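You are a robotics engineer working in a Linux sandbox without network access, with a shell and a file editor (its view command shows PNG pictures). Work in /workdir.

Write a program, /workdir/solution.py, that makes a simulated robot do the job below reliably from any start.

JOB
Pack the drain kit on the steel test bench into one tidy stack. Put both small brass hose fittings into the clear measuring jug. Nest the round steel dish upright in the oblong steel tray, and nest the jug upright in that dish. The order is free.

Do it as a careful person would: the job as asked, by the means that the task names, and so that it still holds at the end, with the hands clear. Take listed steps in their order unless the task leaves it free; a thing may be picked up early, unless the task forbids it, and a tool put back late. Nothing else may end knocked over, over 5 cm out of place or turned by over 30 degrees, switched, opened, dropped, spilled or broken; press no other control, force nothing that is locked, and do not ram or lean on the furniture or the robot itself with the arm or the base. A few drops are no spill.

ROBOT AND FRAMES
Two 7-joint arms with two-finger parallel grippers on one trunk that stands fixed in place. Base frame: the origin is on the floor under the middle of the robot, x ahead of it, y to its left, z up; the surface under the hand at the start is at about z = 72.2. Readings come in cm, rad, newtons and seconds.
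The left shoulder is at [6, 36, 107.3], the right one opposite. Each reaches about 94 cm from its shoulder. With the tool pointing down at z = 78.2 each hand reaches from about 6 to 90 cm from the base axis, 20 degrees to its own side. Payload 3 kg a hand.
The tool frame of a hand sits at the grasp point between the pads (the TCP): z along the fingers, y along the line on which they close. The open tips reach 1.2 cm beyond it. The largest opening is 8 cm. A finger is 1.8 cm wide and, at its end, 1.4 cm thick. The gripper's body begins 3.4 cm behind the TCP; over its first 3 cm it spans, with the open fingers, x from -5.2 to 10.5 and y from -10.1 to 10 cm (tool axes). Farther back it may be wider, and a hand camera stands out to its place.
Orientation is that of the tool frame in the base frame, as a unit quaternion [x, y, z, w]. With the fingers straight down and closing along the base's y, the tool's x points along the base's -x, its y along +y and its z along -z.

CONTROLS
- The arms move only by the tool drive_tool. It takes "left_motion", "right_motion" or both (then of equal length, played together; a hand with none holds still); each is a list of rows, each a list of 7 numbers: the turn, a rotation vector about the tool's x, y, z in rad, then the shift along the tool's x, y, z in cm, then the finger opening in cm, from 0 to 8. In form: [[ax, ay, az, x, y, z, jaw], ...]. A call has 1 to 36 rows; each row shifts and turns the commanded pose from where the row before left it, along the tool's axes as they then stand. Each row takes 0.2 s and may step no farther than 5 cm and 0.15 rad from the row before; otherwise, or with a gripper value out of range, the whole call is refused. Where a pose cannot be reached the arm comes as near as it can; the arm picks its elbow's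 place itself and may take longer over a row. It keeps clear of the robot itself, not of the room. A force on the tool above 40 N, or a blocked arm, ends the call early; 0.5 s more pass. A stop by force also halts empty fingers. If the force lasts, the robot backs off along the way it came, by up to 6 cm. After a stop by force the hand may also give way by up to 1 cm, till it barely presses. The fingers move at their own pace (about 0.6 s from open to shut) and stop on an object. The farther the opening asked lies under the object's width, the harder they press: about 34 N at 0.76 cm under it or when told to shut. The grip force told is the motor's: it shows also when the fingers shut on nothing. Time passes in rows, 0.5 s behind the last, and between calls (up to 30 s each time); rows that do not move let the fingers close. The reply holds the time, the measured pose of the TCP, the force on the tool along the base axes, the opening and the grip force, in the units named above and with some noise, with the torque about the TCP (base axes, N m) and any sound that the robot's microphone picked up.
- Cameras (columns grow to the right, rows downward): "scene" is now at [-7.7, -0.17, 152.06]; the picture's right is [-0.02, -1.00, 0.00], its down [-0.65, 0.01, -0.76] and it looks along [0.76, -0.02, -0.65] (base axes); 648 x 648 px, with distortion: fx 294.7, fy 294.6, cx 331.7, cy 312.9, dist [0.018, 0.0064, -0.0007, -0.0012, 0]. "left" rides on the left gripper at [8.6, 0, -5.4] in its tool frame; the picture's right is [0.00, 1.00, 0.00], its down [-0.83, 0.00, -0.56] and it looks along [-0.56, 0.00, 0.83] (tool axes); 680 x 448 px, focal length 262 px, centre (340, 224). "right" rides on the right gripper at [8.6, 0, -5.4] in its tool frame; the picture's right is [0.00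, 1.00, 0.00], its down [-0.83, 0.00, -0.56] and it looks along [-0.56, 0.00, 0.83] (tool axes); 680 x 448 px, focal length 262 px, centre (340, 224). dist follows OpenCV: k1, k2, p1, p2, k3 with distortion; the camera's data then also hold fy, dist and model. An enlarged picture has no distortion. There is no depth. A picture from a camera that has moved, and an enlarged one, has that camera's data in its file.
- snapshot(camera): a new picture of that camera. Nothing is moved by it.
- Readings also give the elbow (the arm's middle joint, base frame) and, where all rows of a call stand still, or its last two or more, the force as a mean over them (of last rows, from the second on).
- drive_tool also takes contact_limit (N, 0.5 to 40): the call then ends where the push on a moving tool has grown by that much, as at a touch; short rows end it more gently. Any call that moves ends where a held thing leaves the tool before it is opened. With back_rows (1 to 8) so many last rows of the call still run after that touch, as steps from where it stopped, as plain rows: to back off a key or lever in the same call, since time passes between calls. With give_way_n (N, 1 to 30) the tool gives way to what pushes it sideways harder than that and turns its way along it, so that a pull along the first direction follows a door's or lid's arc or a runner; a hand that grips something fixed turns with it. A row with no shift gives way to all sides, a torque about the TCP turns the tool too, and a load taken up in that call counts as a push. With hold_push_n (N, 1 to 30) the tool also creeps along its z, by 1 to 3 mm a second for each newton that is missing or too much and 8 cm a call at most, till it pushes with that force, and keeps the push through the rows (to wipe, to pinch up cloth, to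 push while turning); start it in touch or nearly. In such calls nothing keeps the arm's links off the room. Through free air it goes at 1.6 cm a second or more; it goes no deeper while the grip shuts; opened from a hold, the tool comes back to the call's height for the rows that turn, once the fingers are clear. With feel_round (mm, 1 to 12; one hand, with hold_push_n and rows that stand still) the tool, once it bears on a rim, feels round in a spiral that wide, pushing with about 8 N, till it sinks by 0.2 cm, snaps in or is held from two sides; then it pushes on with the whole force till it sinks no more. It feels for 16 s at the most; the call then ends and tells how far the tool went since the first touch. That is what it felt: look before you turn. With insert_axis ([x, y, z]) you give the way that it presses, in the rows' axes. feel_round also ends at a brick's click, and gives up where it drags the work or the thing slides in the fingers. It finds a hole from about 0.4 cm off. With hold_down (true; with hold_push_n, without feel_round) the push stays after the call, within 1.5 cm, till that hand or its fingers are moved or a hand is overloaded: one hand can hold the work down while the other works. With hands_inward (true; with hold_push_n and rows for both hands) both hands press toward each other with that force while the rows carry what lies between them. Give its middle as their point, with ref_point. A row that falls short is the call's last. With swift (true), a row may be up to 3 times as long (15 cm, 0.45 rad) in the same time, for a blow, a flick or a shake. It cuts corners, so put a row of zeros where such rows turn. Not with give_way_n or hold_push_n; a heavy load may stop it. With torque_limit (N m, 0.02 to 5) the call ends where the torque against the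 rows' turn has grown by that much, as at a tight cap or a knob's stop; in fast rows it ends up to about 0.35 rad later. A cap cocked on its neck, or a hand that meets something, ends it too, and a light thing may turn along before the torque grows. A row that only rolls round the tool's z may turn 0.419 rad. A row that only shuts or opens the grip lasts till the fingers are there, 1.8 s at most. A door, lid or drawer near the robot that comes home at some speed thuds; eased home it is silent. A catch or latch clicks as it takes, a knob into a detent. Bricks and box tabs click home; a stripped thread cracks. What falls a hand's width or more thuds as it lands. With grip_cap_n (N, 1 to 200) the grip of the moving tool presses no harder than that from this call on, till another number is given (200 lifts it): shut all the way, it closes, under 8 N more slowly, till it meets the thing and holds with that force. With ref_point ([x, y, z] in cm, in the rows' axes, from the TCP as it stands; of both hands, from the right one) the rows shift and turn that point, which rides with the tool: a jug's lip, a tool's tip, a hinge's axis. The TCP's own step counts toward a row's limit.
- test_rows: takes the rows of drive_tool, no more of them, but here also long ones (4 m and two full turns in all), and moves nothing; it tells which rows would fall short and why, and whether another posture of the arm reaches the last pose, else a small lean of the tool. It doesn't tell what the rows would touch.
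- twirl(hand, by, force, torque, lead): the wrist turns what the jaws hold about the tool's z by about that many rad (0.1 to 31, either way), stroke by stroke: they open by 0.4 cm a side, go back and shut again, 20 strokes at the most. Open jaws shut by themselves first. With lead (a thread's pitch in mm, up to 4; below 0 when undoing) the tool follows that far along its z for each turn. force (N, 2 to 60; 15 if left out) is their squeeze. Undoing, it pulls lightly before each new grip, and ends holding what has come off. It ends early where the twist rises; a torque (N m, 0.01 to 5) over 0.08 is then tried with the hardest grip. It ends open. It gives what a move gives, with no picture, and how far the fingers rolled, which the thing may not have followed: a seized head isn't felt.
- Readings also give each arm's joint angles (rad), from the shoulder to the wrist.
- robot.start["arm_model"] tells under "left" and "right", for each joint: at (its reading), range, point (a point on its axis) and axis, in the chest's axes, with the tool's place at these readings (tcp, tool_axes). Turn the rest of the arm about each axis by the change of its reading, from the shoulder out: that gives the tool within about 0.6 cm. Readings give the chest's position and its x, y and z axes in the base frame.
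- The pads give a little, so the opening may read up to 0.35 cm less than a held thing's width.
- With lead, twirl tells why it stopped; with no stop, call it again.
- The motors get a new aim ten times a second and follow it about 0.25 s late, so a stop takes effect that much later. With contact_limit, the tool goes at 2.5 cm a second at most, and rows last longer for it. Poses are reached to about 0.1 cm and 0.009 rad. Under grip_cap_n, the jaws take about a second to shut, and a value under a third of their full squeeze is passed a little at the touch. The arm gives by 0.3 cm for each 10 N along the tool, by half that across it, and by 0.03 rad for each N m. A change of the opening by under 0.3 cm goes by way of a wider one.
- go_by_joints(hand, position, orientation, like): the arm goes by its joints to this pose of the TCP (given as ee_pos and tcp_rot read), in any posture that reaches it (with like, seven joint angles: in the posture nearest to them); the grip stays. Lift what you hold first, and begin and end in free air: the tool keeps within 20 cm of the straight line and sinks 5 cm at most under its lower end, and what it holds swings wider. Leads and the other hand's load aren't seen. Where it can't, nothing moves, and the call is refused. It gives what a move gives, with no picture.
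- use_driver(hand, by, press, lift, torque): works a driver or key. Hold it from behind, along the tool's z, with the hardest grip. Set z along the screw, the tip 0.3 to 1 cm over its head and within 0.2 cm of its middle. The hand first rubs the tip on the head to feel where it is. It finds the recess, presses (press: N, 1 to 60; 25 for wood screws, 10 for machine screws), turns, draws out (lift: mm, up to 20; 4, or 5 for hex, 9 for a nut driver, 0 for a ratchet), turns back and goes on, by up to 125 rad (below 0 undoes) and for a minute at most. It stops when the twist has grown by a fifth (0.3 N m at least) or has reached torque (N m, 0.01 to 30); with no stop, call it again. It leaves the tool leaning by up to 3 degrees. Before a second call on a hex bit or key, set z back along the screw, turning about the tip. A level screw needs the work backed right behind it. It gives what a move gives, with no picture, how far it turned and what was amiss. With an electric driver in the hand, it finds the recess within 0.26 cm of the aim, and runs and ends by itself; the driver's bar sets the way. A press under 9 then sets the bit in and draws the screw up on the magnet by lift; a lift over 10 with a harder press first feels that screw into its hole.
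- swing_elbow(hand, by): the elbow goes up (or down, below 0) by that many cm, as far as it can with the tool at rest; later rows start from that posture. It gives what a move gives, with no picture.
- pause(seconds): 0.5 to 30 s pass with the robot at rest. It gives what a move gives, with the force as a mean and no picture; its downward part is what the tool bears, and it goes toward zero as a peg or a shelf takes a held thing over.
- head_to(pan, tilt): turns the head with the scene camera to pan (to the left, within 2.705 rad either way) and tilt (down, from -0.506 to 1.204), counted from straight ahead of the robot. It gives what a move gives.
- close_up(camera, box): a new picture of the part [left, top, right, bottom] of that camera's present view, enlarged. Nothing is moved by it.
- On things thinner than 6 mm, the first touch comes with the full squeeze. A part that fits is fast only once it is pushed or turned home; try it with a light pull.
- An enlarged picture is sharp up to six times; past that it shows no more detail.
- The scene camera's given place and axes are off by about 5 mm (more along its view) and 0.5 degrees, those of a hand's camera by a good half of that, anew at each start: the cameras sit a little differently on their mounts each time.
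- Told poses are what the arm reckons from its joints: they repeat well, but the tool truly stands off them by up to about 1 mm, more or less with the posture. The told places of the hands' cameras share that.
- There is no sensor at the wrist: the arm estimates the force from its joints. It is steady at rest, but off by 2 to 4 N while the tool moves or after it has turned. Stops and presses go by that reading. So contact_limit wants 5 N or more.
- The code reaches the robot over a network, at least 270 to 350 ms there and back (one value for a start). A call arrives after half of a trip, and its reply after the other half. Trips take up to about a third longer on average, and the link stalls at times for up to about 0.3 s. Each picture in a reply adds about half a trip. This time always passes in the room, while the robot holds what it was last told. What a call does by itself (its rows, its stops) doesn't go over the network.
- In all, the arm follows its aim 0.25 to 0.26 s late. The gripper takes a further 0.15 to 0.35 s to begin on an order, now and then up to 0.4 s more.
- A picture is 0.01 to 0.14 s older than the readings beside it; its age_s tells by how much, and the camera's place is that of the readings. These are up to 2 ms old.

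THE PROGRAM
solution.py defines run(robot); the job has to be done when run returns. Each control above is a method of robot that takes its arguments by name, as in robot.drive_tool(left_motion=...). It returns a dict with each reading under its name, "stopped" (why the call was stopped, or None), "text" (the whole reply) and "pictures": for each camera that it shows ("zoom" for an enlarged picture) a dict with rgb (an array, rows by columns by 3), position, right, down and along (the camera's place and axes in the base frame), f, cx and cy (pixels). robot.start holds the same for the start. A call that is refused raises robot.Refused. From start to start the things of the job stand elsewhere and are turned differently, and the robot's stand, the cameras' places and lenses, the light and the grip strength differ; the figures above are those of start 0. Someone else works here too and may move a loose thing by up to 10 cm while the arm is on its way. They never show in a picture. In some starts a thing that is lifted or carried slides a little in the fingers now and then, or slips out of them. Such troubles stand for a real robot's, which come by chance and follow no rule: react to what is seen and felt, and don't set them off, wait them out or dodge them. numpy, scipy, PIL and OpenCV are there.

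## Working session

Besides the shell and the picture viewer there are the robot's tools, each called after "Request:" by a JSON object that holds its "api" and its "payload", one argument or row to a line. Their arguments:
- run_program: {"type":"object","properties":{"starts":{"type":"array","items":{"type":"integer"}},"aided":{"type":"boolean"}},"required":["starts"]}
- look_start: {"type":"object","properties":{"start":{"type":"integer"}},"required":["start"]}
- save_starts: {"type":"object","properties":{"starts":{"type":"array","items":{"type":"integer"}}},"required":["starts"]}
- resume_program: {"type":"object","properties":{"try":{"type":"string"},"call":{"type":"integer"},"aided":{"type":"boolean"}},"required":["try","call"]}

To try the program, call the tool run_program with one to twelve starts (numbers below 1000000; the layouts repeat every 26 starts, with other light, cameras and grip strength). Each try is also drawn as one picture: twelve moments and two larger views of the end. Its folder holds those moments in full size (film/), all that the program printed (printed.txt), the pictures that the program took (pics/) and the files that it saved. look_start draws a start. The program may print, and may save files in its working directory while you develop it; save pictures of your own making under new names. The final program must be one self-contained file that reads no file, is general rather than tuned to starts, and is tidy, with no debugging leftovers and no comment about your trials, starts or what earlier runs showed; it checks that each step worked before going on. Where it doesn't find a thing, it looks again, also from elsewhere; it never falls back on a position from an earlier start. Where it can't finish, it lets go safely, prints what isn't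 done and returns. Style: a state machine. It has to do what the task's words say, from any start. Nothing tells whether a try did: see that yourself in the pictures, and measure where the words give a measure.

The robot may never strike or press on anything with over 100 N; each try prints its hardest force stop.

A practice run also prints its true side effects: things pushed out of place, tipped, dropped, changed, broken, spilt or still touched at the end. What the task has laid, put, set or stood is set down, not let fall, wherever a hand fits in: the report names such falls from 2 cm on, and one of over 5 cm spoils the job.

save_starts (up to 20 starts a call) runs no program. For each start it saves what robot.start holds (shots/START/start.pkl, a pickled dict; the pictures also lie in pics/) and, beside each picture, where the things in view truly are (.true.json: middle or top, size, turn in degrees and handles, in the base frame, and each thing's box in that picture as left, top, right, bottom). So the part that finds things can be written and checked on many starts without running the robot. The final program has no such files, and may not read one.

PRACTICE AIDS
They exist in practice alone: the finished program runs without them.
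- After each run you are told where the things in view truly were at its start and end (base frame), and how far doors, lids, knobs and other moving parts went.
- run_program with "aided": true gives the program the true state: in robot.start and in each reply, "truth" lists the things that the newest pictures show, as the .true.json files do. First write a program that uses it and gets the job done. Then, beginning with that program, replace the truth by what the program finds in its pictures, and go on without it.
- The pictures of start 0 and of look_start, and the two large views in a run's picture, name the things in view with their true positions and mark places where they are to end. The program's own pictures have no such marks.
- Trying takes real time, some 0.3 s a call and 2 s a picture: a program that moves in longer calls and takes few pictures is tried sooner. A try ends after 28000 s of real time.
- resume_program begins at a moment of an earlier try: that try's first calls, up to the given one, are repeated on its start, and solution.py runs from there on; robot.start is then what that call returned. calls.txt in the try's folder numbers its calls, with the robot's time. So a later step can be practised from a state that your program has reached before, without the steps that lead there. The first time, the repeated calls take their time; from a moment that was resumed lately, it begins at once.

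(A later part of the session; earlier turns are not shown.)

```bash
cd /workdir && cat parts/7_scene.py debug.py dev.py build.sh
```

```text
# ---------------------------------------------------------------- keeping track of the things

def on_bench(pose):
    return pose.tilt < 5 and pose.height < 1.0


def apart(one, other):
    return length((one.p - other.p)[:2])


class Scene:
    """What is known of the bench and the things on it, and the looking that keeps it up to date."""
    FITTING_WIDTH = 2.4

    def __init__(self, link, arms):
        self.link, self.arms = link, arms
        self.bench, self.clutter = None, NO_POINTS
        self.tray, self.dish, self.jug = Thing("tray", TRAY), Thing("dish", DISH), Thing("jug", JUG)
        self.vessels = [self.jug, self.dish, self.tray]
        self.loose_fittings = []
        self.doubtful = []             # lesser patches of brass, which may be fittings as well
        self.lookalikes = []           # places where a close look showed no fitting
        self.jug_weight = np.zeros(3)  # where the weight of the filled jug bears, in its own frame

    def room(self, near=(), without=(), unsure=()):
        things = [thing for thing in self.vessels + self.loose_fittings if thing.pose and thing not in without]
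        return Room(self.bench, self.arms, self.clutter, [thing for thing in things if thing in near],
                    [thing for thing in things if thing not in near], unsure)

    def stacked_with(self, thing):
        return [thing] + [vessel for vessel in self.vessels if vessel is not thing and apart(vessel.pose, thing.pose) < 5]

    def view(self, picture, camera):
        """A picture with the robot's own arms masked out."""
        view = next((arm.own_view(picture) for arm in self.arms if arm.side == camera), None) or View(picture)
        for arm in self.arms:
            fingers = [arm.pose @ corners(box) for box in finger_boxes(arm.gap)]
            view = view.without(*(fingers if arm.side == camera else arm.solids()))
        return view

    def snapshot(self, camera):
        return self.view(self.link.call("snapshot", camera=camera)["pictures"][camera], camera)

    def close_up(self, arm, thing, margin=2.5):
        box = arm.box_around(np.vstack([thing.skin + offset for offset in ring(margin, 0, 6)]))
        if box is None:
            return self.snapshot(arm.side)
        return self.view(self.link.call("close_up", camera=arm.side, box=box)["pictures"]["zoom"], arm.side)

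    def uncovered(self, view, thing):
        """The view without what may hide a vessel: the motor, and for the tray also the dish."""
        covers = [self.dish.skin] if thing is self.tray and self.dish.pose else []
        return view.without(*BENCH.motor_at(self.bench), *covers)

    def find_bench(self, views):
        guess = search(BENCH, views, Chart(standing((0, 0)), (-20, -140), (160, 160), 1.0), 1, 1.0)[0]
        return self.settle_bench(guess, views)

    def settle_bench(self, guess, views):
        """Refines the bench's pose; tells whether the pictures bear it out."""
        matches = {slide: fit(BENCH, guess @ Pose([0, slide, 0]), views, (2, 3, 0.1, 0.1, 0.1, 2), (2.5, 1.5, 1, 0.7))
                   for slide in (-8, -4, 0, 4, 8)}
        best = matches[max(matches, key=lambda slide: matches[slide].share - 0.005 * abs(slide))]
        self.bench = standing(best.pose.p, best.pose.yaw)
        return best.share > BENCH.good_share

    def in_dish(self, pose):
        return bool(self.dish.pose and apart(pose, self.dish.pose) < DISH.radius - 2)

    def resting(self, place, yaw=0.0):
        """The pose of a fitting that stands at that place: on the bench, or in the dish."""
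        return standing(place, yaw, self.dish.seat.height if self.in_dish(Pose(place)) else 0.0)

    def expected(self, thing):
        """Where a vessel is likely to be: where it was, or settled into the vessel under it."""
        if thing.pose is None:
            return []
        if thing is self.jug and self.in_dish(thing.pose):
            within = self.dish.pose.inverse() @ thing.pose
            return [self.dish.pose @ Pose([*within.p[:2], DISH.seat], turn("z", within.yaw))]
        if thing is self.dish and self.tray.pose and apart(thing.pose, self.tray.pose) < 5:
            slipped = [self.tray.pose @ Pose([1.8 * side, 0, 1.35], turn("y", -14 * side)) for side in (1, -1)]
            return [thing.pose, self.tray.seat, *slipped]
        return [thing.pose]

    def match(self, thing, view, guesses):
        """The best fit from any of these guesses; what nearly stands on the bench is taken to stand there."""
        best = max((fit(thing.shape, guess, [view], LOOSE if thing is self.dish else ON_BENCH if on_bench(guess) else SEATED, reaches)
                    for guess in guesses for reaches in (WIDE, NARROW)), key=lambda match: match.score)
        if on_bench(best.pose):
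            best = fit(thing.shape, standing(best.pose.p, best.pose.yaw), [view], ON_BENCH, NARROW)
            best.pose = standing(best.pose.p, best.pose.yaw)
        return best

    def search_near(self, thing, view, distance):
        heights = {0.0} if on_bench(thing.pose) else {0.0, min(thing.pose.height, 4.0)}
        half = np.full(2, distance + thing.shape.reach)
        return [pose for height in heights
                for pose in search(thing.shape, [view], Chart(standing(thing.pose.p, 0, height), -half, half, 0.3), 3, 0.4)]

    def confirm(self, arm, thing, afresh=False):
        """Looks closely where a vessel should be; tells whether it is there, and takes over its pose if so."""
        view = self.uncovered(self.close_up(arm, thing), thing)
        match = self.match(thing, view, self.expected(thing) + (self.search_near(thing, view, 3) if afresh else []))
        faint = thing is self.jug and self.in_dish(match.pose) and not on_bench(match.pose)
        found = match.share > thing.shape.good_share * (0.65 if faint else 1) and match.seen > 0.2
        if found:
            thing.pose = match.pose
        return found

    def pick_out(self, thing, candidates):
        """Has the arms look closely at their likeliest candidates for a vessel until one holds up."""
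        known = thing.pose
        for arm, match in sorted(candidates, key=lambda candidate: -candidate[1].score)[:3]:
            thing.pose = match.pose
            if self.confirm(arm, thing, afresh=True):
                return
        thing.pose = known
        raise Mishap(f"the {thing.name} is not to be seen")

    def look(self, arm, thing):
        if thing in self.loose_fittings:
            self.look_at_fitting(arm, thing)
        elif not self.confirm(arm, thing):
            view = self.uncovered(self.snapshot(arm.side), thing)
            self.pick_out(thing, [(arm, self.match(thing, view, [guess])) for guess in self.search_near(thing, view, 14)])

    @staticmethod
    def fit_in_hand(arm, thing, hold, view):
        """A vessel may have drooped, swung about the pads or slid down since it was held so."""
        def merit(match):
            found = match.pose.inverse() @ arm.pose
            return match.share - 0.25 * length(hold.rotvec_to(found)) - 0.03 * length(found.p - hold.p)

        changes = np.vstack([lattice([0], (0, -2, 2, -6, 6, -12, 12), (0, 0.7, 1.4)), lattice((-2, 2, -5, 5), [0], [0])])
        holds = [hold.shifted(slide * UP) @ Pose(R=turn("xy", (droop, swing))) for droop, swing, slide in changes]
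        best = max((fit(thing.shape, arm.pose @ held.inverse(), [view], IN_HAND, CLOSE, held.p) for held in holds), key=merit)
        if best.share < 0.75 * thing.shape.good_share:
            raise Mishap(f"the {thing.name} does not hang in the hand as it should")
        thing.pose = best.pose

    def look_in_hand(self, arm, thing, hold):
        thing.pose = arm.pose @ hold.inverse()
        self.fit_in_hand(arm, thing, hold, self.close_up(arm, thing))
        risen = (thing.pose @ hold.p - arm.pose.p) @ UP
        thing.pose = thing.pose.shifted(-max(0, risen - 0.3) * UP)

    def perch_for(self, arm, hold):
        """The tool pose that sets the held dish level on the middle of the tray, both measured in one picture."""
        view = self.snapshot(arm.side)
        self.fit_in_hand(arm, self.dish, hold, view)
        tray = fit(TRAY, self.tray.pose, [view.without(self.dish.skin)], ON_BENCH, CLOSE)
        if tray.share < 0.35:
            raise Mishap("the tray does not show under the dish")
        return Pose(tray.pose.p + TRAY.seat * UP, self.dish.pose.levelled().R) @ self.dish.pose.inverse() @ arm.pose

    def brass(self, view, chart):
        """The place and the width of each patch of brass outside the jug that might be a fitting."""
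        inside = JUG.foot_radius + 2 * self.jug.pose.height
        return [(Thing("fitting", UNION, self.resting(place)), width) for place, width in brass_spots(view, chart, self.bench)
                if width > 1.4 and apart(Pose(place), self.jug.pose) > inside]

    def letdowns(self, spot):
        return sum(apart(spot.pose, place) < 3 for place in self.lookalikes)

    def look_at_fitting(self, arm, fitting):
        """Takes the nearest brass that has a fitting's outline or, as when it lies on its side, at least its width."""
        others = [other for other in self.loose_fittings if other is not fitting]
        spots = self.brass(self.snapshot(arm.side), Chart(Pose(fitting.pose.p), (-15, -15), (15, 15), 0.12))
        for spot, width in sorted(spots, key=lambda entry: apart(entry[0].pose, fitting.pose))[:3]:
            if any(apart(spot.pose, other.pose) < 2.5 for other in others):
                continue
            view, chart = self.close_up(arm, spot), Chart(spot.pose, (-3.5, -3.5), (3.5, 3.5), 0.08)
            match, shape = max(((fit(shape, guess, [view], reaches=(0.3, 0.2, 0.12)), shape) for shape in (UNION, NIPPLE)
                                for guess in search(shape, [view], chart, 2, 0.15)), key=lambda entry: entry[0].score)
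            if match.score > shape.good_share and apart(match.pose, spot.pose) < 1.8:
                fitting.shape, fitting.pose = shape, self.resting(match.pose.p, match.pose.yaw)
                return
            if width > self.FITTING_WIDTH:
                fitting.pose = self.resting(spot.pose.p, fitting.pose.yaw)
                return
        self.lookalikes.append(fitting.pose)
        raise Mishap("no fitting shows there from close by")

    def look_into_jug(self, arm):
        """Tells how many fittings show on the jug's floor, and notes where their weight lies."""
        chart = Chart(Pose(self.jug.pose.p), (-6, -6), (6, 6), 0.1)
        brass = brass_cells(self.snapshot(arm.side), chart, self.bench, 2.0)[0] & (length(chart.points - self.jug.pose.p) < 6)
        brass = ndimage.binary_fill_holes(ndimage.binary_opening(brass, iterations=2))
        count = int(np.digitize(brass.sum() * chart.cell ** 2, (3, 12.5)))
        if count:
            self.jug_weight = JUG.weight_with(self.jug.pose.inverse() @ chart.points[brass].mean(axis=0))
        return count

    def survey(self, overview):
        """Finds everything anew with both hands' cameras; overview is a picture from the head."""
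        views = {arm: self.snapshot(arm.side) for arm in self.arms}
        if not self.settle_bench(self.bench, list(views.values())):
            self.bench = None
            raise Mishap("the bench is not where it seemed to be")
        chart = Chart(self.bench, (-8, -84), (65, 84), 0.4)
        for thing in (self.dish, self.tray, self.jug):
            clear = {arm: self.uncovered(view, thing) for arm, view in views.items()}
            guesses = self.expected(thing) + search(thing.shape, clear.values(), chart, 4)
            self.pick_out(thing, [max(((arm, self.match(thing, view, [guess])) for arm, view in clear.items()),
                                      key=lambda candidate: candidate[1].score) for guess in guesses])
        chart = Chart(self.bench, (-2, -BENCH.half_width), (BENCH.depth - 6, BENCH.half_width), 0.15)
        self.loose_fittings, self.doubtful = [], []
        for spot, width in sorted((entry for view in views.values() for entry in self.brass(view, chart)), key=lambda entry: -entry[1]):
            if all(apart(spot.pose, other.pose) > 3 for other in self.loose_fittings + self.doubtful):
                (self.loose_fittings if width > self.FITTING_WIDTH and not self.letdowns(spot) else self.doubtful).append(spot)
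        self.doubtful.sort(key=self.letdowns)
        clutter = find_clutter([view.without(*BENCH.motor_at(self.bench)) for view in (*views.values(), overview)], self.bench)
        known = np.vstack([self.bench @ BENCH.skin, *(thing.skin for thing in self.vessels + self.loose_fittings)])
        self.clutter = clutter[KDTree(known).query(clutter)[0] > 2]


# ======== debug only
import time as _time, pickle as _pickle
import builtins as _b
def print(*a):
    s=' '.join(map(str,a))
    with open('dbg.txt','a') as f: f.write(s+'\n')
    if not s.startswith(('#','   ','the ')): _b.print(s[:110])
np.set_printoptions(precision=2,suppress=True,linewidth=200)
_T={}; _H=set(); _F=[]; _N=[0]; _LOG=[]
def _fmt(p): return f"{p.p} y{p.yaw:.0f} t{p.tilt:.1f}"
def _true(name):
    t=_T.get({'tray':'drip tray','dish':'steel parts dish','jug':'jug'}.get(name,name))
    if not t: return None
    if name=='tray': return np.array(t['top'])-[0,0,0.4],t['yaw'],0
    if name=='dish': return np.array(t['centre'])-[0,0,2.1],t['yaw'],t['tilt']
    return np.array(t['top'])-[0,0,0.4],t['yaw'],_T.get('measuring jug',{}).get('tilt')
def _err(thing,pose=None):
    pose=pose or thing.pose
    if thing.name=='fitting':
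        c=[_T[k] for k in _T if k.startswith('brass')]
        if not c: return ''
        t=min(c,key=lambda t:length(np.array(t['centre'])[:2]-pose.p[:2]))
        return f"{t['name'][11:]} err {pose.p[:2]-t['centre'][:2]} dyaw {(pose.yaw-t['yaw'])%60-30:.0f} tilt {t['tilt']}"
    t=_true(thing.name)
    if t is None: return ''
    p=pose@[0,0,2.1]-[0,0,2.1] if thing.name=='dish' else pose.p
    return f"err {p-t[0]} truetilt {t[2]}"+(f" dyaw {wrap(pose.yaw-t[1]):.1f}" if thing.name!='dish' else '')
_call=Link.call
def _c(self,control,**a):
    _N[0]+=1
    r=_call(self,control,**a)
    for t in r.get('truth') or []:
        o=_T.get(t['name'])
        if o and 'centre' in t and length(np.subtract(o['centre'],t['centre']))>1.0 and t['name'] not in _H: print(f"   #{_N[0]} MOVED {t['name']} {o['centre']} -> {t['centre']} tilt {t.get('tilt')}")
        _T[t['name']]=t
    for k,v in r.items():
        if 'short' in k or 'out of reach' in k: print(f"   #{_N[0]} {control}: {k} {str(v)[:130]}")
    if r.get('pictures'):
        _LOG.append((_N[0],control,a,{k:v for k,v in self.readings.items() if k not in('pictures','text','arm_model')},{k:{kk:vv for kk,vv in p.items() if kk!='rgb'} for k,p in r['pictures'].items()}))
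        _pickle.dump(_LOG,open('log.pkl','wb')); _pickle.dump(_F,open('fits.pkl','wb'))
    return r
Link.call=_c
def _wrap(cls,name,after):
    f=getattr(cls,name)
    def g(self,*a,**k):
        r=f(self,*a,**k); after(self,r,*a,**k); return r
    g.__name__=name; setattr(cls,name,g)
_fit=fit; _last=[]
def fit(*a,**k):
    m=_fit(*a,**k); _F.append((_N[0],type(a[0]).__name__,a[1].p,a[1].R,a[3:],k,m.pose.p,m.pose.R,m.share,m.seen)); _last.append((a[0],m)); del _last[:-40]; return m
def _best(shape,n): 
    m=max([m for s,m in _last[-n:] if s is shape or (isinstance(s,Fitting) and isinstance(shape,Fitting))],key=lambda m:m.score); return f"sh {m.share:.2f} seen {m.seen:.2f}"
_wrap(Scene,'confirm',lambda s,r,arm,th,afresh=False: print(f"   #{_N[0]} confirm {th.name} {r} {_best(th.shape,1 if on_bench(th.pose) else 2 if th.shape is JUG else 8)} {_fmt(th.pose)} {_err(th)}"))
_wrap(Scene,'look_in_hand',lambda s,r,arm,th,hold: print(f"   #{_N[0]} in hand {th.name} {_best(th.shape,25)} {_fmt(th.pose)} {_err(th)} gap {arm.gap}"))
_wrap(Scene,'look_at_fitting',lambda s,r,arm,th: print(f"   #{_N[0]} fitting {'U' if th.shape is UNION else 'N'} {_best(th.shape,4)} {th.pose.p[:2]} {_err(th)}"))
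_wrap(Scene,'settle_bench',lambda s,r,g,v: print(f"   #{_N[0]} bench {_best(BENCH,5)} {_fmt(s.bench)}"))
def _into(s,r,arm):
    o=''
    if _true('jug') and 'brass hose union' in _T and 'brass hose nipple' in _T: o='true '+str([((np.array(_T['brass hose '+k]['centre'])-_true('jug')[0])@turn('z',s.jug.pose.yaw))[:2] for k in('union','nipple')])
    print(f"   #{_N[0]} in jug {r} area {_A[0]:.1f} mid {(s.jug_weight[:2]-[.2,0])/.55} {o}")
_wrap(Scene,'look_into_jug',_into)
_A=[0]; _dg=np.digitize
def _d(x,b,*a,**k): _A[0]=x; return _dg(x,b,*a,**k)
np.digitize=_d
_wrap(Scene,'survey',lambda s,r,o: print(f"   fittings {[(f.pose.p[:2],_err(f)) for f in s.loose_fittings]} doubtful {len(s.doubtful)} clutter {len(s.clutter)}"))
def _perch(s,r,arm,hold):
    d,t=Match(s.dish.pose,max(m.share for _,m in _last[-26:-1]),1),_last[-1][1]; rel=t.pose.inverse()@(d.pose@[0,0,2.1]); o=''
    if _true('tray') and _true('dish'):
        tt,dd=_true('tray'),_true('dish'); o=f"true {(dd[0]+[0,0,2.1]-tt[0])@turn('z',t.pose.yaw)} tilt {dd[2]}"
    print(f"   #{_N[0]} perch sh {d.share:.2f}/{t.share:.2f} seen {t.seen:.2f} rel {rel} tilt {d.pose.tilt:.1f} {o} cam {(t.pose.inverse()@(arm.pose@[8.6,0,-5.4]))} trayh {t.pose.height:.2f}")
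_wrap(Scene,'perch_for',_perch)
_td=Arm.touch_down
def _t(self,*a):
    F=[]; d=self.drive
    def dd(rows,**k): d(rows,**k); F.append(round(float(self.reading('mean force')[2]),1))
    self.drive=dd
    try: r=_td(self,*a)
    finally: del self.drive
    print(f"   touch {r} {F}"); return r
Arm.touch_down=_t
def _state(name):
    f=getattr(Job,name)
    def g(self):
        t=_time.process_time(); p=self.plan; o=''
        if p and name in('approach','grasp','carry','drop_in','perch','set_down'):
            o=f"{p.arm.side} cost {p.cost:.1f} {p.tool.p} lean {180-p.tool.tilt:.0f} yaw {heading(-p.tool.R[:,0]):.0f} jaw {p.jaw:.1f} j5 {p.angles[4]:.1f}"
        elif p: o=f"gap {p.arm.gap} F {p.arm.reading('contact_force')} at {p.arm.pose.p}"
        if name=='lift': _H.clear(); _H.update({'fitting':['brass hose union','brass hose nipple'],'jug':['brass hose union','brass hose nipple','measuring jug'],'dish':['steel parts dish'],'tray':['steel drip tray']}[self.thing.name])
        if name in('choose','recover'): _H.clear()
        if name=='wind_up': _pickle.dump(_F,open('fits.pkl','wb'))
        if name=='first_look':
            _pickle.dump({k:v for k,v in self.link.readings.items() if k!='pictures'},open('start.pkl','wb')); o=str([a.mount_error.p for a in self.arms])
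        print(f"#{_N[0]} t{self.link.readings['t']:.0f} {name} {o}")
        return f(self)
    g.__name__=name; setattr(Job,name,g)
for _n in 'first_look seek_bench survey choose count approach close_in grasp lift carry drop_in perch set_down release recover wind_up'.split():
    if hasattr(Job,_n): _state(_n)
import glob,json,pickle,sys,time
src=''.join(open(f).read() for f in sorted(glob.glob('/workdir/parts/[0-9]*.py')))
exec(compile(src,'sol','exec'),globals())
from mont import mont
def load(i):
    s=pickle.load(open(f'/workdir/shots/{i}/start.pkl','rb')); th={}
    for c in ['scene','left','right']:
        for t in json.load(open(f'/workdir/shots/{i}/pics/000_{c}.true.json'))['things']: th.setdefault(t['name'],t)
    return s,th
def pic(f):
    if f.endswith('.pkl'): return pickle.load(open(f,'rb'))['pic']
    p=json.load(open(f[:-4]+'.json')); p['rgb']=cv2.imread(f)[:,:,::-1].copy(); return p
def over(view,items,s=2,flip=True,gain=1.3):
    im=cv2.resize(np.clip(view.rgb*gain*(0.6+0.4*view.usable[...,None]),0,255).astype(np.uint8),None,fx=s,fy=s,interpolation=cv2.INTER_CUBIC)
    cols=[(255,0,0),(0,255,0),(0,128,255),(255,255,0),(255,0,255),(0,255,255)]
    for i,(sh,po) in enumerate(items):
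        P=po@sh.edges(po.inverse()@view.eye)[:,:3] if isinstance(sh,Shape) else po@sh
        for u,v in view.project(P):
            if abs(u)<5000 and abs(v)<5000: cv2.circle(im,(int(round((u+.5)*s-.5)),int(round((v+.5)*s-.5))),1,cols[i%6],-1)
    return im[::-1,::-1].copy() if flip else im
def save(im,f='v/a.png'): cv2.imwrite(f,im[:,:,::-1])
def true_poses(th):
    o={}
    t=th.get('drip tray'); 
    if t: o['tray']=standing(t['top'],t['yaw'])
    t=th.get('steel parts dish')
    if t: o['dish']=standing(t['centre'],t['yaw'],t['centre'][2]-74.3)
    t=th.get('jug')
    if t: o['jug']=standing(t['top'],t['yaw'],t['top'][2]-72.6)
    return o
np.set_printoptions(precision=2,suppress=True,linewidth=200)
SS=[(65,-58.8),(70,-58.8),(70,-38.8),(40,-58.8),(70,-53.8),(60,-38.8),(60,-58.8),(65,-53.8),(60,-58.8),(65,-48.8),(65,-48.8),(65,-53.8),(65,-48.8),(65,-53.8),(70,-53.8),(70,-58.8),(80.5,11.5),(60,-53.8),(65,-58.8),(65,-58.8),(70,-58.8),(60,-48.8),(70,-53.8),(50,-48.8),(70,-53.8),(65,-48.8)]
def true_bench(i):
    i%=26; return standing(SS[i],45 if i==16 else 0)@Pose([-14.1,24.8,0])
class FakeLink:
    def __init__(s,r): s.readings=r
def masked(p,r,cam):
    arms=[Arm(FakeLink(r),h) for h in('left','right')]
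    sol=[]
    for a in arms: sol+= [a.pose@corners(b) for b in finger_boxes(a.gap)] if a.side==cam else a.solids()
    return View(p).without(*sol)
def survey(i):
    d=pickle.load(open(glob.glob(f'/workdir/runs/0[12][019]_start{i}/survey.pkl')[0],'rb')); s,th=load(i)
    V={k:masked(x['pic'],{**s,**x['r'],'pictures':s['pictures']},k) for k,x in d.items()}
    for c in('left','right','scene'): V['0'+c]=masked(s['pictures'][c],s,c)
    return V,th
def runlog(run):
    return {e[0]:e for e in pickle.load(open(f'/workdir/runs/{run}/log.pkl','rb'))}
_ARMS={}
def run_arms(run):
    """arms of that run's start (calibrated), with a link whose readings can be set"""
    if run not in _ARMS:
        i=int(run.split('start')[1]); s,_=load(i if i<46 else i%26)
        if i>=46: s={**s,'pictures':{c:pic(f'/workdir/runs/{run}/pics/000_{c}.png') for c in('left','right')},**pickle.load(open(f'/workdir/runs/{run}/start.pkl','rb'))}
        link=FakeLink(dict(s)); _ARMS[run]=[Arm(link,h) for h in('left','right')]
    return _ARMS[run]
def logged(run,n,L=None):
    """view, arm, truth of picture call n"""
    L=L or runlog(run); _,control,a,r,pics=L[n]; k=list(pics)[0]
    F=sorted([f for f in glob.glob(f'/workdir/runs/{run}/pics/*.png') if not f.split('/')[-1].startswith('000')],key=lambda f:int(f.split('/')[-1].split('_')[0]))
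    f=F[sorted(L).index(n)]
    p=dict(pics[k]); p['rgb']=cv2.imread(f)[:,:,::-1].copy()
    arms=[copy.copy(x) for x in run_arms(run)]; link=FakeLink({**arms[0].link.readings,**r})
    for x in arms: x.link=link
    cam=a['camera']
    return Scene(link,arms).view(p,cam),{x.side:x for x in arms}.get(cam),{t['name']:t for t in r.get('truth',[])}
#!/bin/bash
cd /workdir; cat parts/[0-9]*.py > solution.py
[ "$1" = final ] || cat debug.py >> solution.py
python -m py_compile solution.py && wc -l solution.py
```

```bash
cd /workdir && cat parts/8_job.py
```

```text
# ---------------------------------------------------------------- the job

class Job:
    """A state machine: each state does one step, checks it, and returns the state that comes next."""
    LOOKOUTS = ((4, 45, -3), (12, 56, 10), (2, 30, -18))
    MOST_MISHAPS, MOST_STEPS = 14, 240
    EASY_COST, EASY_REACH = 8.0, 84.5

    def __init__(self, robot):
        self.link = Link(robot)
        self.arms = [Arm(self.link, side) for side in ("left", "right")]
        self.scene = Scene(self.link, self.arms)
        self.overview = None           # a picture of the bench from the head
        self.thing = None              # what is being moved
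        self.receiver = None           # what it goes into; None sets it aside on the bench
        self.keep_from = []            # places and distances that a thing that is set aside should keep
        self.plan = None               # the grip that is under way, to take the thing or to let it go
        self.hold = None               # the tool's pose in the thing's frame, while it is held
        self.failed = []               # tool poses that came to nothing
        self.fetched = []              # vessels that were brought nearer
        self.fumbles = 0               # mishaps since the thing was taken
        self.packed = 0                # fittings in the jug
        self.counted = False           # whether the jug was looked into since the last survey
        self.surveys = self.mishaps = self.stackings = 0

    def run(self):
        state, history = self.first_look, []
        for _ in range(self.MOST_STEPS):
            history.append(state)
            try:
                if history[-6:] == 6 * [state]:
                    raise Mishap("it does not settle")
                state = state()
            except Mishap as mishap:
                print(f"{state.__name__}: {mishap}")
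                self.mishaps += 1
                state = self.recover
            if state is None or self.mishaps > self.MOST_MISHAPS:
                break
        self.wind_up()

    # ---- what is left to do

    @property
    def arm(self):
        return self.plan.arm

    @property
    def has_fitting(self):
        return isinstance(self.thing.shape, Fitting)

    def nested(self, thing, receiver, off_centre):
        """Whether a vessel sits level in another; after several tries, a lean that it can keep will do."""
        lean, sunk = (6.5, 1.0) if self.stackings < 6 else (17, 1.8)
        return bool(thing.pose and receiver.pose and thing.pose.tilt < lean and apart(thing.pose, receiver.pose) < off_centre
                    and abs(thing.pose.height - receiver.seat.height) < sunk)

    @property
    def dish_done(self):
        return self.nested(self.scene.dish, self.scene.tray, 2.5)

    @property
    def jug_done(self):
        return self.nested(self.scene.jug, self.scene.dish, 2.0)

    # ---- planning

    def shunned(self, tool):
        return sum(4 * np.exp(-(length(tool.p - old.p) / 3) ** 2 - (length(tool.rotvec_to(old)) / 0.5) ** 2)
                   for old in self.failed if apart(tool, old) < 6)

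    def balanced(self, placed):
        """The dish rocks on the tray's long walls: the jug goes where its weight bears between them. Also gives a cost."""
        along = self.scene.tray.pose.R[:, 1]
        overhang = placed.R @ self.scene.jug_weight @ along
        return placed.shifted(-np.clip(overhang, -0.7, 0.7) * along), min(2.0, (overhang / 0.7) ** 2)

    def across_tray(self, tool):
        """The dish is centred best with both the fingers and the camera toward an end of the tray. Gives a cost."""
        fingers, camera = self.scene.tray.pose.inverse() @ tool @ [[0, 0, 0], Arm.CAMERA]
        return 1.5 * (fingers[0] / length(fingers[:2])) ** 2 + 3 * (camera[0] / length(camera[:2])) ** 4

    def plan_release(self, arm, thing, receiver, hold, staying=False):
        """The best way to let go of a thing that is held so; staying prefers the way that it is turned now."""
        scene = self.scene
        holds = [grip.tool for grip in thing.shape.grips[2:7]] if receiver is scene.jug else [hold]
        room = scene.room(near=scene.stacked_with(receiver) if receiver else [], without=[thing])
        places = [(receiver.seat, 0)] if receiver else self.spare_places(room, thing)
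        grips = []
        for (place, cost), yaw, held in itertools.product(places, range(-180, 180, 15 if receiver else 45), holds):
            placed = Pose(place.p) @ spun(heading(arm.pose.R[:, 1]) - heading(held.R[:, 1]) + yaw)
            if receiver is scene.jug:
                cost = ((180 - held.tilt) / 15) ** 2
            elif receiver is scene.tray:
                cost = self.across_tray(placed @ held)
            elif receiver is scene.dish:
                placed, cost = self.balanced(placed)
            turning = staying * min(1.5, 3 * length(arm.pose.rotvec_to(placed @ held)))
            grips.append(Grip(placed @ held, thing.shape.let_go, cost + turning + self.shunned(placed @ held)))
        return room.cheapest(arm, grips, NO_POINTS if receiver is scene.jug else hold.inverse() @ thing.shape.skin)

    def replan_release(self, staying=False):
        plan = self.plan_release(self.arm, self.thing, self.receiver, self.hold, staying)
        if plan is None:
            raise Mishap(f"the {self.thing.name} cannot be put there as it is held")
        self.plan = plan

    def spare_places(self, room, thing):
        """Free places on the bench: near the thing and both shoulders, but away from what it has to make room for."""
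        places = []
        for spot in map(Pose, room.free_spots(min(thing.shape.reach, DISH.radius))):
            stretch = max(apart(spot, arm.base) for arm in self.arms)
            closeness = sum(max(0, distance - apart(spot, place)) for place, distance in self.keep_from)
            places.append((spot, apart(spot, thing.pose) / 20 + max(0, stretch - 72) / 3 + closeness / 2))
        return sorted(places, key=lambda place: place[1])[:30]

    def plan_pick(self, thing, receiver, arms, without=(), staying=False):
        """The best grip on a thing with which the same arm can go on to put it into the receiver."""
        room, shape, best = self.scene.room(near=self.scene.stacked_with(thing), without=without), thing.shape, None
        for arm in arms:
            grips, release = [], None
            for grip in shape.grips:
                if receiver and not (release and isinstance(shape, Fitting)):
                    release = self.plan_release(arm, thing, receiver, shape.sagging(grip.tool))
                    if release is None and isinstance(shape, Fitting):
                        break
                    if release is None:
                        continue
                for side, cost in shape.sides:
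                    tool = thing.pose @ spun(side) @ grip.tool
                    turning = staying * min(2.0, (length(arm.pose.rotvec_to(tool)) / 0.8) ** 2)
                    onward = release.cost if receiver else 0
                    grips.append(Grip(tool, grip.jaw, grip.cost + cost + onward + turning + self.shunned(tool)))
            best = room.cheapest(arm, grips, bound=best.cost if best else np.inf) or best
        return best

    def stretch(self, *things):
        """How far the better arm has to reach out to get at all of these things."""
        return min(max(apart(arm.base, thing.pose) for thing in things) for arm in self.arms)

    def take_on(self, thing, receiver, plan, keep_from=None):
        others = [(vessel.pose, 20) for vessel in self.scene.vessels if vessel is not thing]
        self.keep_from = [(keep_from, 30)] if keep_from else others
        self.thing, self.receiver, self.plan, self.fumbles = thing, receiver, plan, 0
        print(f"the {plan.arm.side} hand takes the {thing.name} to the {receiver.name if receiver else 'side'}")
        return self.approach

    def fetch(self, *things):
        """Takes on bringing one of these vessels nearer, the farthest first; gives None if none will do."""
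        for thing in sorted(things, key=self.stretch, reverse=True):
            if thing in self.scene.vessels and self.fetched.count(thing) < 2 and len(self.scene.stacked_with(thing)) == 1:
                plan = self.plan_pick(thing, None, self.arms)
                if plan:
                    self.fetched.append(thing)
                    return self.take_on(thing, None, plan)
        return None

    def make_room(self, thing, cost):
        """Takes on setting aside a vessel that makes a thing hard to grip; gives None if none does."""
        for blocker in (self.scene.jug, self.scene.dish):
            if blocker is not thing and on_bench(blocker.pose) and apart(blocker.pose, thing.pose) < 27:
                freed = self.plan_pick(thing, None, self.arms, without=[blocker])
                aside = freed and freed.cost + 4 < cost and self.plan_pick(blocker, None, self.arms)
                if aside:
                    return self.take_on(blocker, None, aside, keep_from=thing.pose)
        return None

    def work_out(self, things, receiver):
        """Takes on the easiest of some things, or first what makes that easier; gives None if no hand can get at them."""
        plans = [(self.plan_pick(thing, receiver, self.arms), thing) for thing in things]
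        plan, thing = min(plans, key=lambda entry: entry[0].cost if entry[0] else np.inf)
        cost = plan.cost if plan else np.inf
        far = receiver and self.stretch(thing, receiver) > self.EASY_REACH
        state = (far and self.fetch(thing, receiver)) or (cost > self.EASY_COST and self.make_room(thing, cost))
        if state or plan:
            return state or self.take_on(thing, receiver, plan)
        plan = receiver and self.plan_pick(thing, None, self.arms)
        return plan and (self.fetch(receiver) or self.take_on(thing, None, plan))

    # ---- moves that several states share

    def travel(self, arm, goal, angles, onward=()):
        """With an empty hand, over everything."""
        far = apart(arm.pose, goal) > 6
        room = self.scene.room(unsure=[thing for thing in self.scene.vessels if thing.pose and far])
        arm.move(*room.route(arm, goal, angles, onward, pace=3.0))
        if length(arm.pose.p - goal.p) > 0.5:
            arm.move(goal, **Arm.GENTLY)

    def park(self, arm):
        if length(arm.pose.p - arm.home.p) < 2:
            return
        if self.scene.bench and arm.pose.height < 33:
            self.travel(arm, arm.home, arm.home_angles)
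        else:
            arm.swing(arm.home)

    def go_over(self, plan):
        for arm in self.arms:
            if arm is not plan.arm:
                self.park(arm)
        plan.arm.jaw = plan.jaw
        self.travel(plan.arm, plan.hover, plan.angles, [plan.tool])

    def check_hold(self):
        """Makes sure that the thing is still held, and finds how it hangs."""
        low, high = self.thing.shape.held_gap
        if not low < self.arm.gap < high:
            raise Mishap(f"the {self.thing.name} is not in the fingers")
        if self.has_fitting:
            self.thing.pose = self.arm.pose @ self.hold.inverse()
        else:
            self.scene.look_in_hand(self.arm, self.thing, self.hold)
            self.hold = self.thing.pose.inverse() @ self.arm.pose
        if self.receiver is self.scene.dish:
            self.scene.look_into_jug(self.arm)

    def let_go(self):
        arm = self.arm
        arm.set_jaw(min(8.0, max(self.thing.shape.let_go, arm.gap + 0.8)))
        self.hold = None
        arm.move(self.scene.room().hover(arm.pose), step=1.5)

    # ---- states

    def first_look(self):
        views = {camera: self.scene.view(picture, camera) for camera, picture in self.link.readings["pictures"].items()}
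        self.overview = views["scene"]
        return self.survey if self.scene.find_bench(list(views.values())) else self.seek_bench

    def seek_bench(self):
        for arm in self.arms:
            self.park(arm)
        views = [self.scene.snapshot(arm.side) for arm in self.arms]
        for pan in (-0.5, 0.5, 0.0):
            self.link.call("head_to", pan=pan, tilt=0.75)
            views.append(self.scene.snapshot("scene"))
        self.overview = views[-1]
        self.scene.find_bench(views)
        return self.survey

    def survey(self):
        """Both hands look over the bench, each time from other places."""
        if self.scene.bench is None:
            return self.seek_bench
        inward, *along = self.LOOKOUTS[self.surveys % len(self.LOOKOUTS)]
        self.surveys += 1
        for arm in self.arms:
            self.park(arm)
        for arm, y in zip(self.arms, along):
            arm.swing(self.scene.bench @ Pose([inward, y, 38], pointing(0)))
        self.scene.survey(self.overview)
        self.counted = False
        return self.choose

    def choose(self):
        scene, self.plan = self.scene, None
        if self.packed < 2 and self.mishaps < 0.7 * self.MOST_MISHAPS:
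            return self.choose_fitting
        if not self.dish_done:
            jug_in_the_way = apart(scene.jug.pose, scene.dish.pose) < DISH.radius
            state = self.work_out([scene.jug], None) if jug_in_the_way else self.work_out([scene.dish], scene.tray)
        elif not self.jug_done:
            state = self.work_out([scene.jug], scene.dish)
        else:
            return None
        if not state:
            self.stackings += 2
            raise Mishap("no hand can get at the vessel that comes next")
        return state

    def choose_fitting(self):
        """Goes for the plain fittings first; where one is missing, looks into the jug and then at lesser brass."""
        scene = self.scene
        state = scene.loose_fittings and self.work_out(scene.loose_fittings, scene.jug)
        if state or not self.counted:
            return state or self.count
        if not scene.doubtful:
            raise Mishap("a fitting is not to be seen, or out of reach")
        scene.loose_fittings.append(scene.doubtful.pop(0))
        return self.choose

    def count(self):
        """A fitting that is missing may have slipped into the jug."""
        self.counted = True
        plans = [self.plan_release(arm, Thing("fitting", UNION), self.scene.jug, None) for arm in self.arms]
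        for plan in sorted(filter(None, plans), key=lambda plan: plan.cost)[:1]:
            self.go_over(plan)
            self.scene.look(plan.arm, self.scene.jug)
            self.packed = max(self.packed, self.scene.look_into_jug(plan.arm))
        return self.choose

    def approach(self):
        """Goes over the thing, looks at it from close by, and plans the grip anew."""
        arm = self.arm
        self.go_over(self.plan)
        self.scene.look(arm, self.thing)
        if self.receiver is self.scene.tray and self.dish_done:
            return self.choose
        plan = self.plan_pick(self.thing, self.receiver, [arm], staying=True)
        if plan is None or plan.cost > max(self.EASY_COST, self.plan.cost + 4):
            self.failed.append(self.plan.tool)
            return self.choose
        self.plan = plan
        settled = length(plan.hover.p - arm.pose.p) < 5 and length(arm.pose.rotvec_to(plan.hover)) < 0.7
        return self.close_in if settled else self.approach

    def close_in(self):
        """Stops just short of the thing and looks once more: it may have been moved meanwhile."""
        arm, plan, before = self.arm, self.plan, self.thing.pose
        arm.jaw = plan.jaw
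        arm.move(plan.hover, plan.tool.backed(4.5), **Arm.GENTLY)
        self.scene.look(arm, self.thing)
        shift = (self.thing.pose.p - before.p) * [1, 1, 0]
        if length(shift) > 0.6:
            arm.move(plan.hover, **Arm.GENTLY)
            return self.approach
        plan.tool = plan.tool.shifted(shift)
        return self.grasp

    def grasp(self):
        arm, low, high = self.arm, *self.thing.shape.held_gap
        try:
            arm.move(self.plan.tool.backed(4.0), self.plan.tool, **Arm.GENTLY)
        except Mishap:
            if not self.has_fitting or length(arm.pose.p - self.plan.tool.p) > 0.8:
                raise
        arm.set_jaw(0)
        if not low < arm.gap < high:
            raise Mishap(f"the fingers did not close on the {self.thing.name}")
        self.hold = self.thing.shape.sagging(self.thing.pose.inverse() @ arm.pose)
        return self.lift

    def lift(self):
        arm = self.arm
        clear = self.scene.room(without=[self.thing]).drawn_back(arm.pose, 4) if self.has_fitting else arm.pose.shifted(4 * UP)
        arm.move(clear, step=1.0)
        self.check_hold()
        self.replan_release()
        return self.carry

    def carry(self):
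        """Takes the thing to just above where it goes, looks there, and comes back to this until both agree."""
        arm, thing, receiver, scene = self.arm, self.thing, self.receiver, self.scene
        room = scene.room(without=[thing], unsure=[receiver] if receiver else [])
        arm.move(*room.route(arm, self.plan.tool, self.plan.angles, pace=1.8, load=self.hold.inverse() @ thing.shape.skin,
                             upright=None if self.has_fitting else self.hold.inverse()), step=2.0)
        self.check_hold()
        if receiver:
            scene.look(arm, receiver)
        self.replan_release(staying=True)
        if apart(arm.pose, self.plan.tool) > 1.0 or length(arm.pose.rotvec_to(self.plan.tool)) > 0.06:
            return self.carry
        return self.drop_in if receiver is scene.jug else self.perch if receiver is scene.tray else self.set_down

    def drop_in(self):
        """No hand fits into the jug: the fingers go as deep into it as they can."""
        arm, scene = self.arm, self.scene
        arm.move(Pose([*self.plan.tool.p[:2], arm.pose.p[2]], self.plan.tool.R), self.plan.tool, **Arm.GENTLY)
        self.check_hold()
        scene.loose_fittings.remove(self.thing)
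        self.let_go()
        if not scene.look_into_jug(arm):
            raise Mishap("the fitting does not show in the jug")
        self.packed += 1
        return self.choose

    def perch(self):
        """The dish rests on the tray's long walls with little to spare, so it is centred just above them."""
        arm, scene = self.arm, self.scene
        goal = self.plan.tool
        for _ in range(4):
            arm.move(goal.shifted(2.0 * UP), **Arm.GENTLY)
            goal = scene.perch_for(arm, self.hold)
            self.hold = scene.dish.pose.inverse() @ arm.pose
            if apart(arm.pose, goal) < 0.2 and length(arm.pose.rotvec_to(goal)) < 0.025:
                break
        else:
            raise Mishap("the dish does not come to rest over the tray")
        arm.move(goal.shifted(0.5 * UP), **Arm.GENTLY)
        arm.move(goal.shifted(0.05 * UP), **Arm.GENTLY)
        return self.release

    def set_down(self):
        self.arm.move(self.plan.tool.shifted(1.1 * UP), **Arm.GENTLY)
        self.arm.touch_down(2.2, 1.8)
        return self.release

    def release(self):
        arm, scene = self.arm, self.scene
        self.thing.pose = arm.pose @ self.hold.inverse()
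        self.let_go()
        self.stackings += bool(self.receiver)
        if self.receiver is scene.dish:
            scene.look(arm, scene.dish)
        scene.look(arm, self.thing)
        return self.survey if self.fumbles and not self.receiver else self.choose

    def recover(self):
        """With the thing still held, tries once more and then sets it aside; else frees the hand and looks everything over."""
        if self.plan is None:
            return self.survey
        arm, (low, high) = self.arm, self.thing.shape.held_gap
        self.failed.append(self.plan.tool)
        self.fumbles += 1
        if self.hold and low < arm.gap < high:
            if self.fumbles == 2 and self.receiver:
                self.receiver, self.keep_from = None, [(self.receiver.pose, 25)]
            if self.fumbles < 4:
                self.replan_release()
                return self.carry
            self.put_down_here()
        if self.hold:
            self.thing.pose = (arm.pose @ self.hold.inverse()).levelled()
        plan, self.plan, self.hold = self.plan, None, None
        arm.set_jaw(max(plan.jaw, arm.gap))
        arm.move(self.scene.room().drawn_back(arm.pose, 0), step=1.5)
        return self.survey

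    def put_down_here(self):
        """Lowers the held thing until it bears on something."""
        with contextlib.suppress(Mishap):
            self.arm.move(self.arm.pose.shifted((1 - self.arm.pose.height) * UP), step=0.5, contact_limit=8)

    def wind_up(self):
        """Lets go safely, takes the hands away and tells what is not done."""
        try:
            if self.hold:
                self.put_down_here()
                self.let_go()
            for arm in self.arms:
                self.park(arm)
        except Mishap as mishap:
            print(f"wind_up: {mishap}")
        left = [what for what, done in (("both fittings into the jug", self.packed == 2), ("the dish into the tray", self.dish_done),
                                        ("the jug into the dish", self.jug_done)) if not done]
        print("Not done: " + "; ".join(left) if left else "The drain kit is packed.")


def run(robot):
    Job(robot).run()
```

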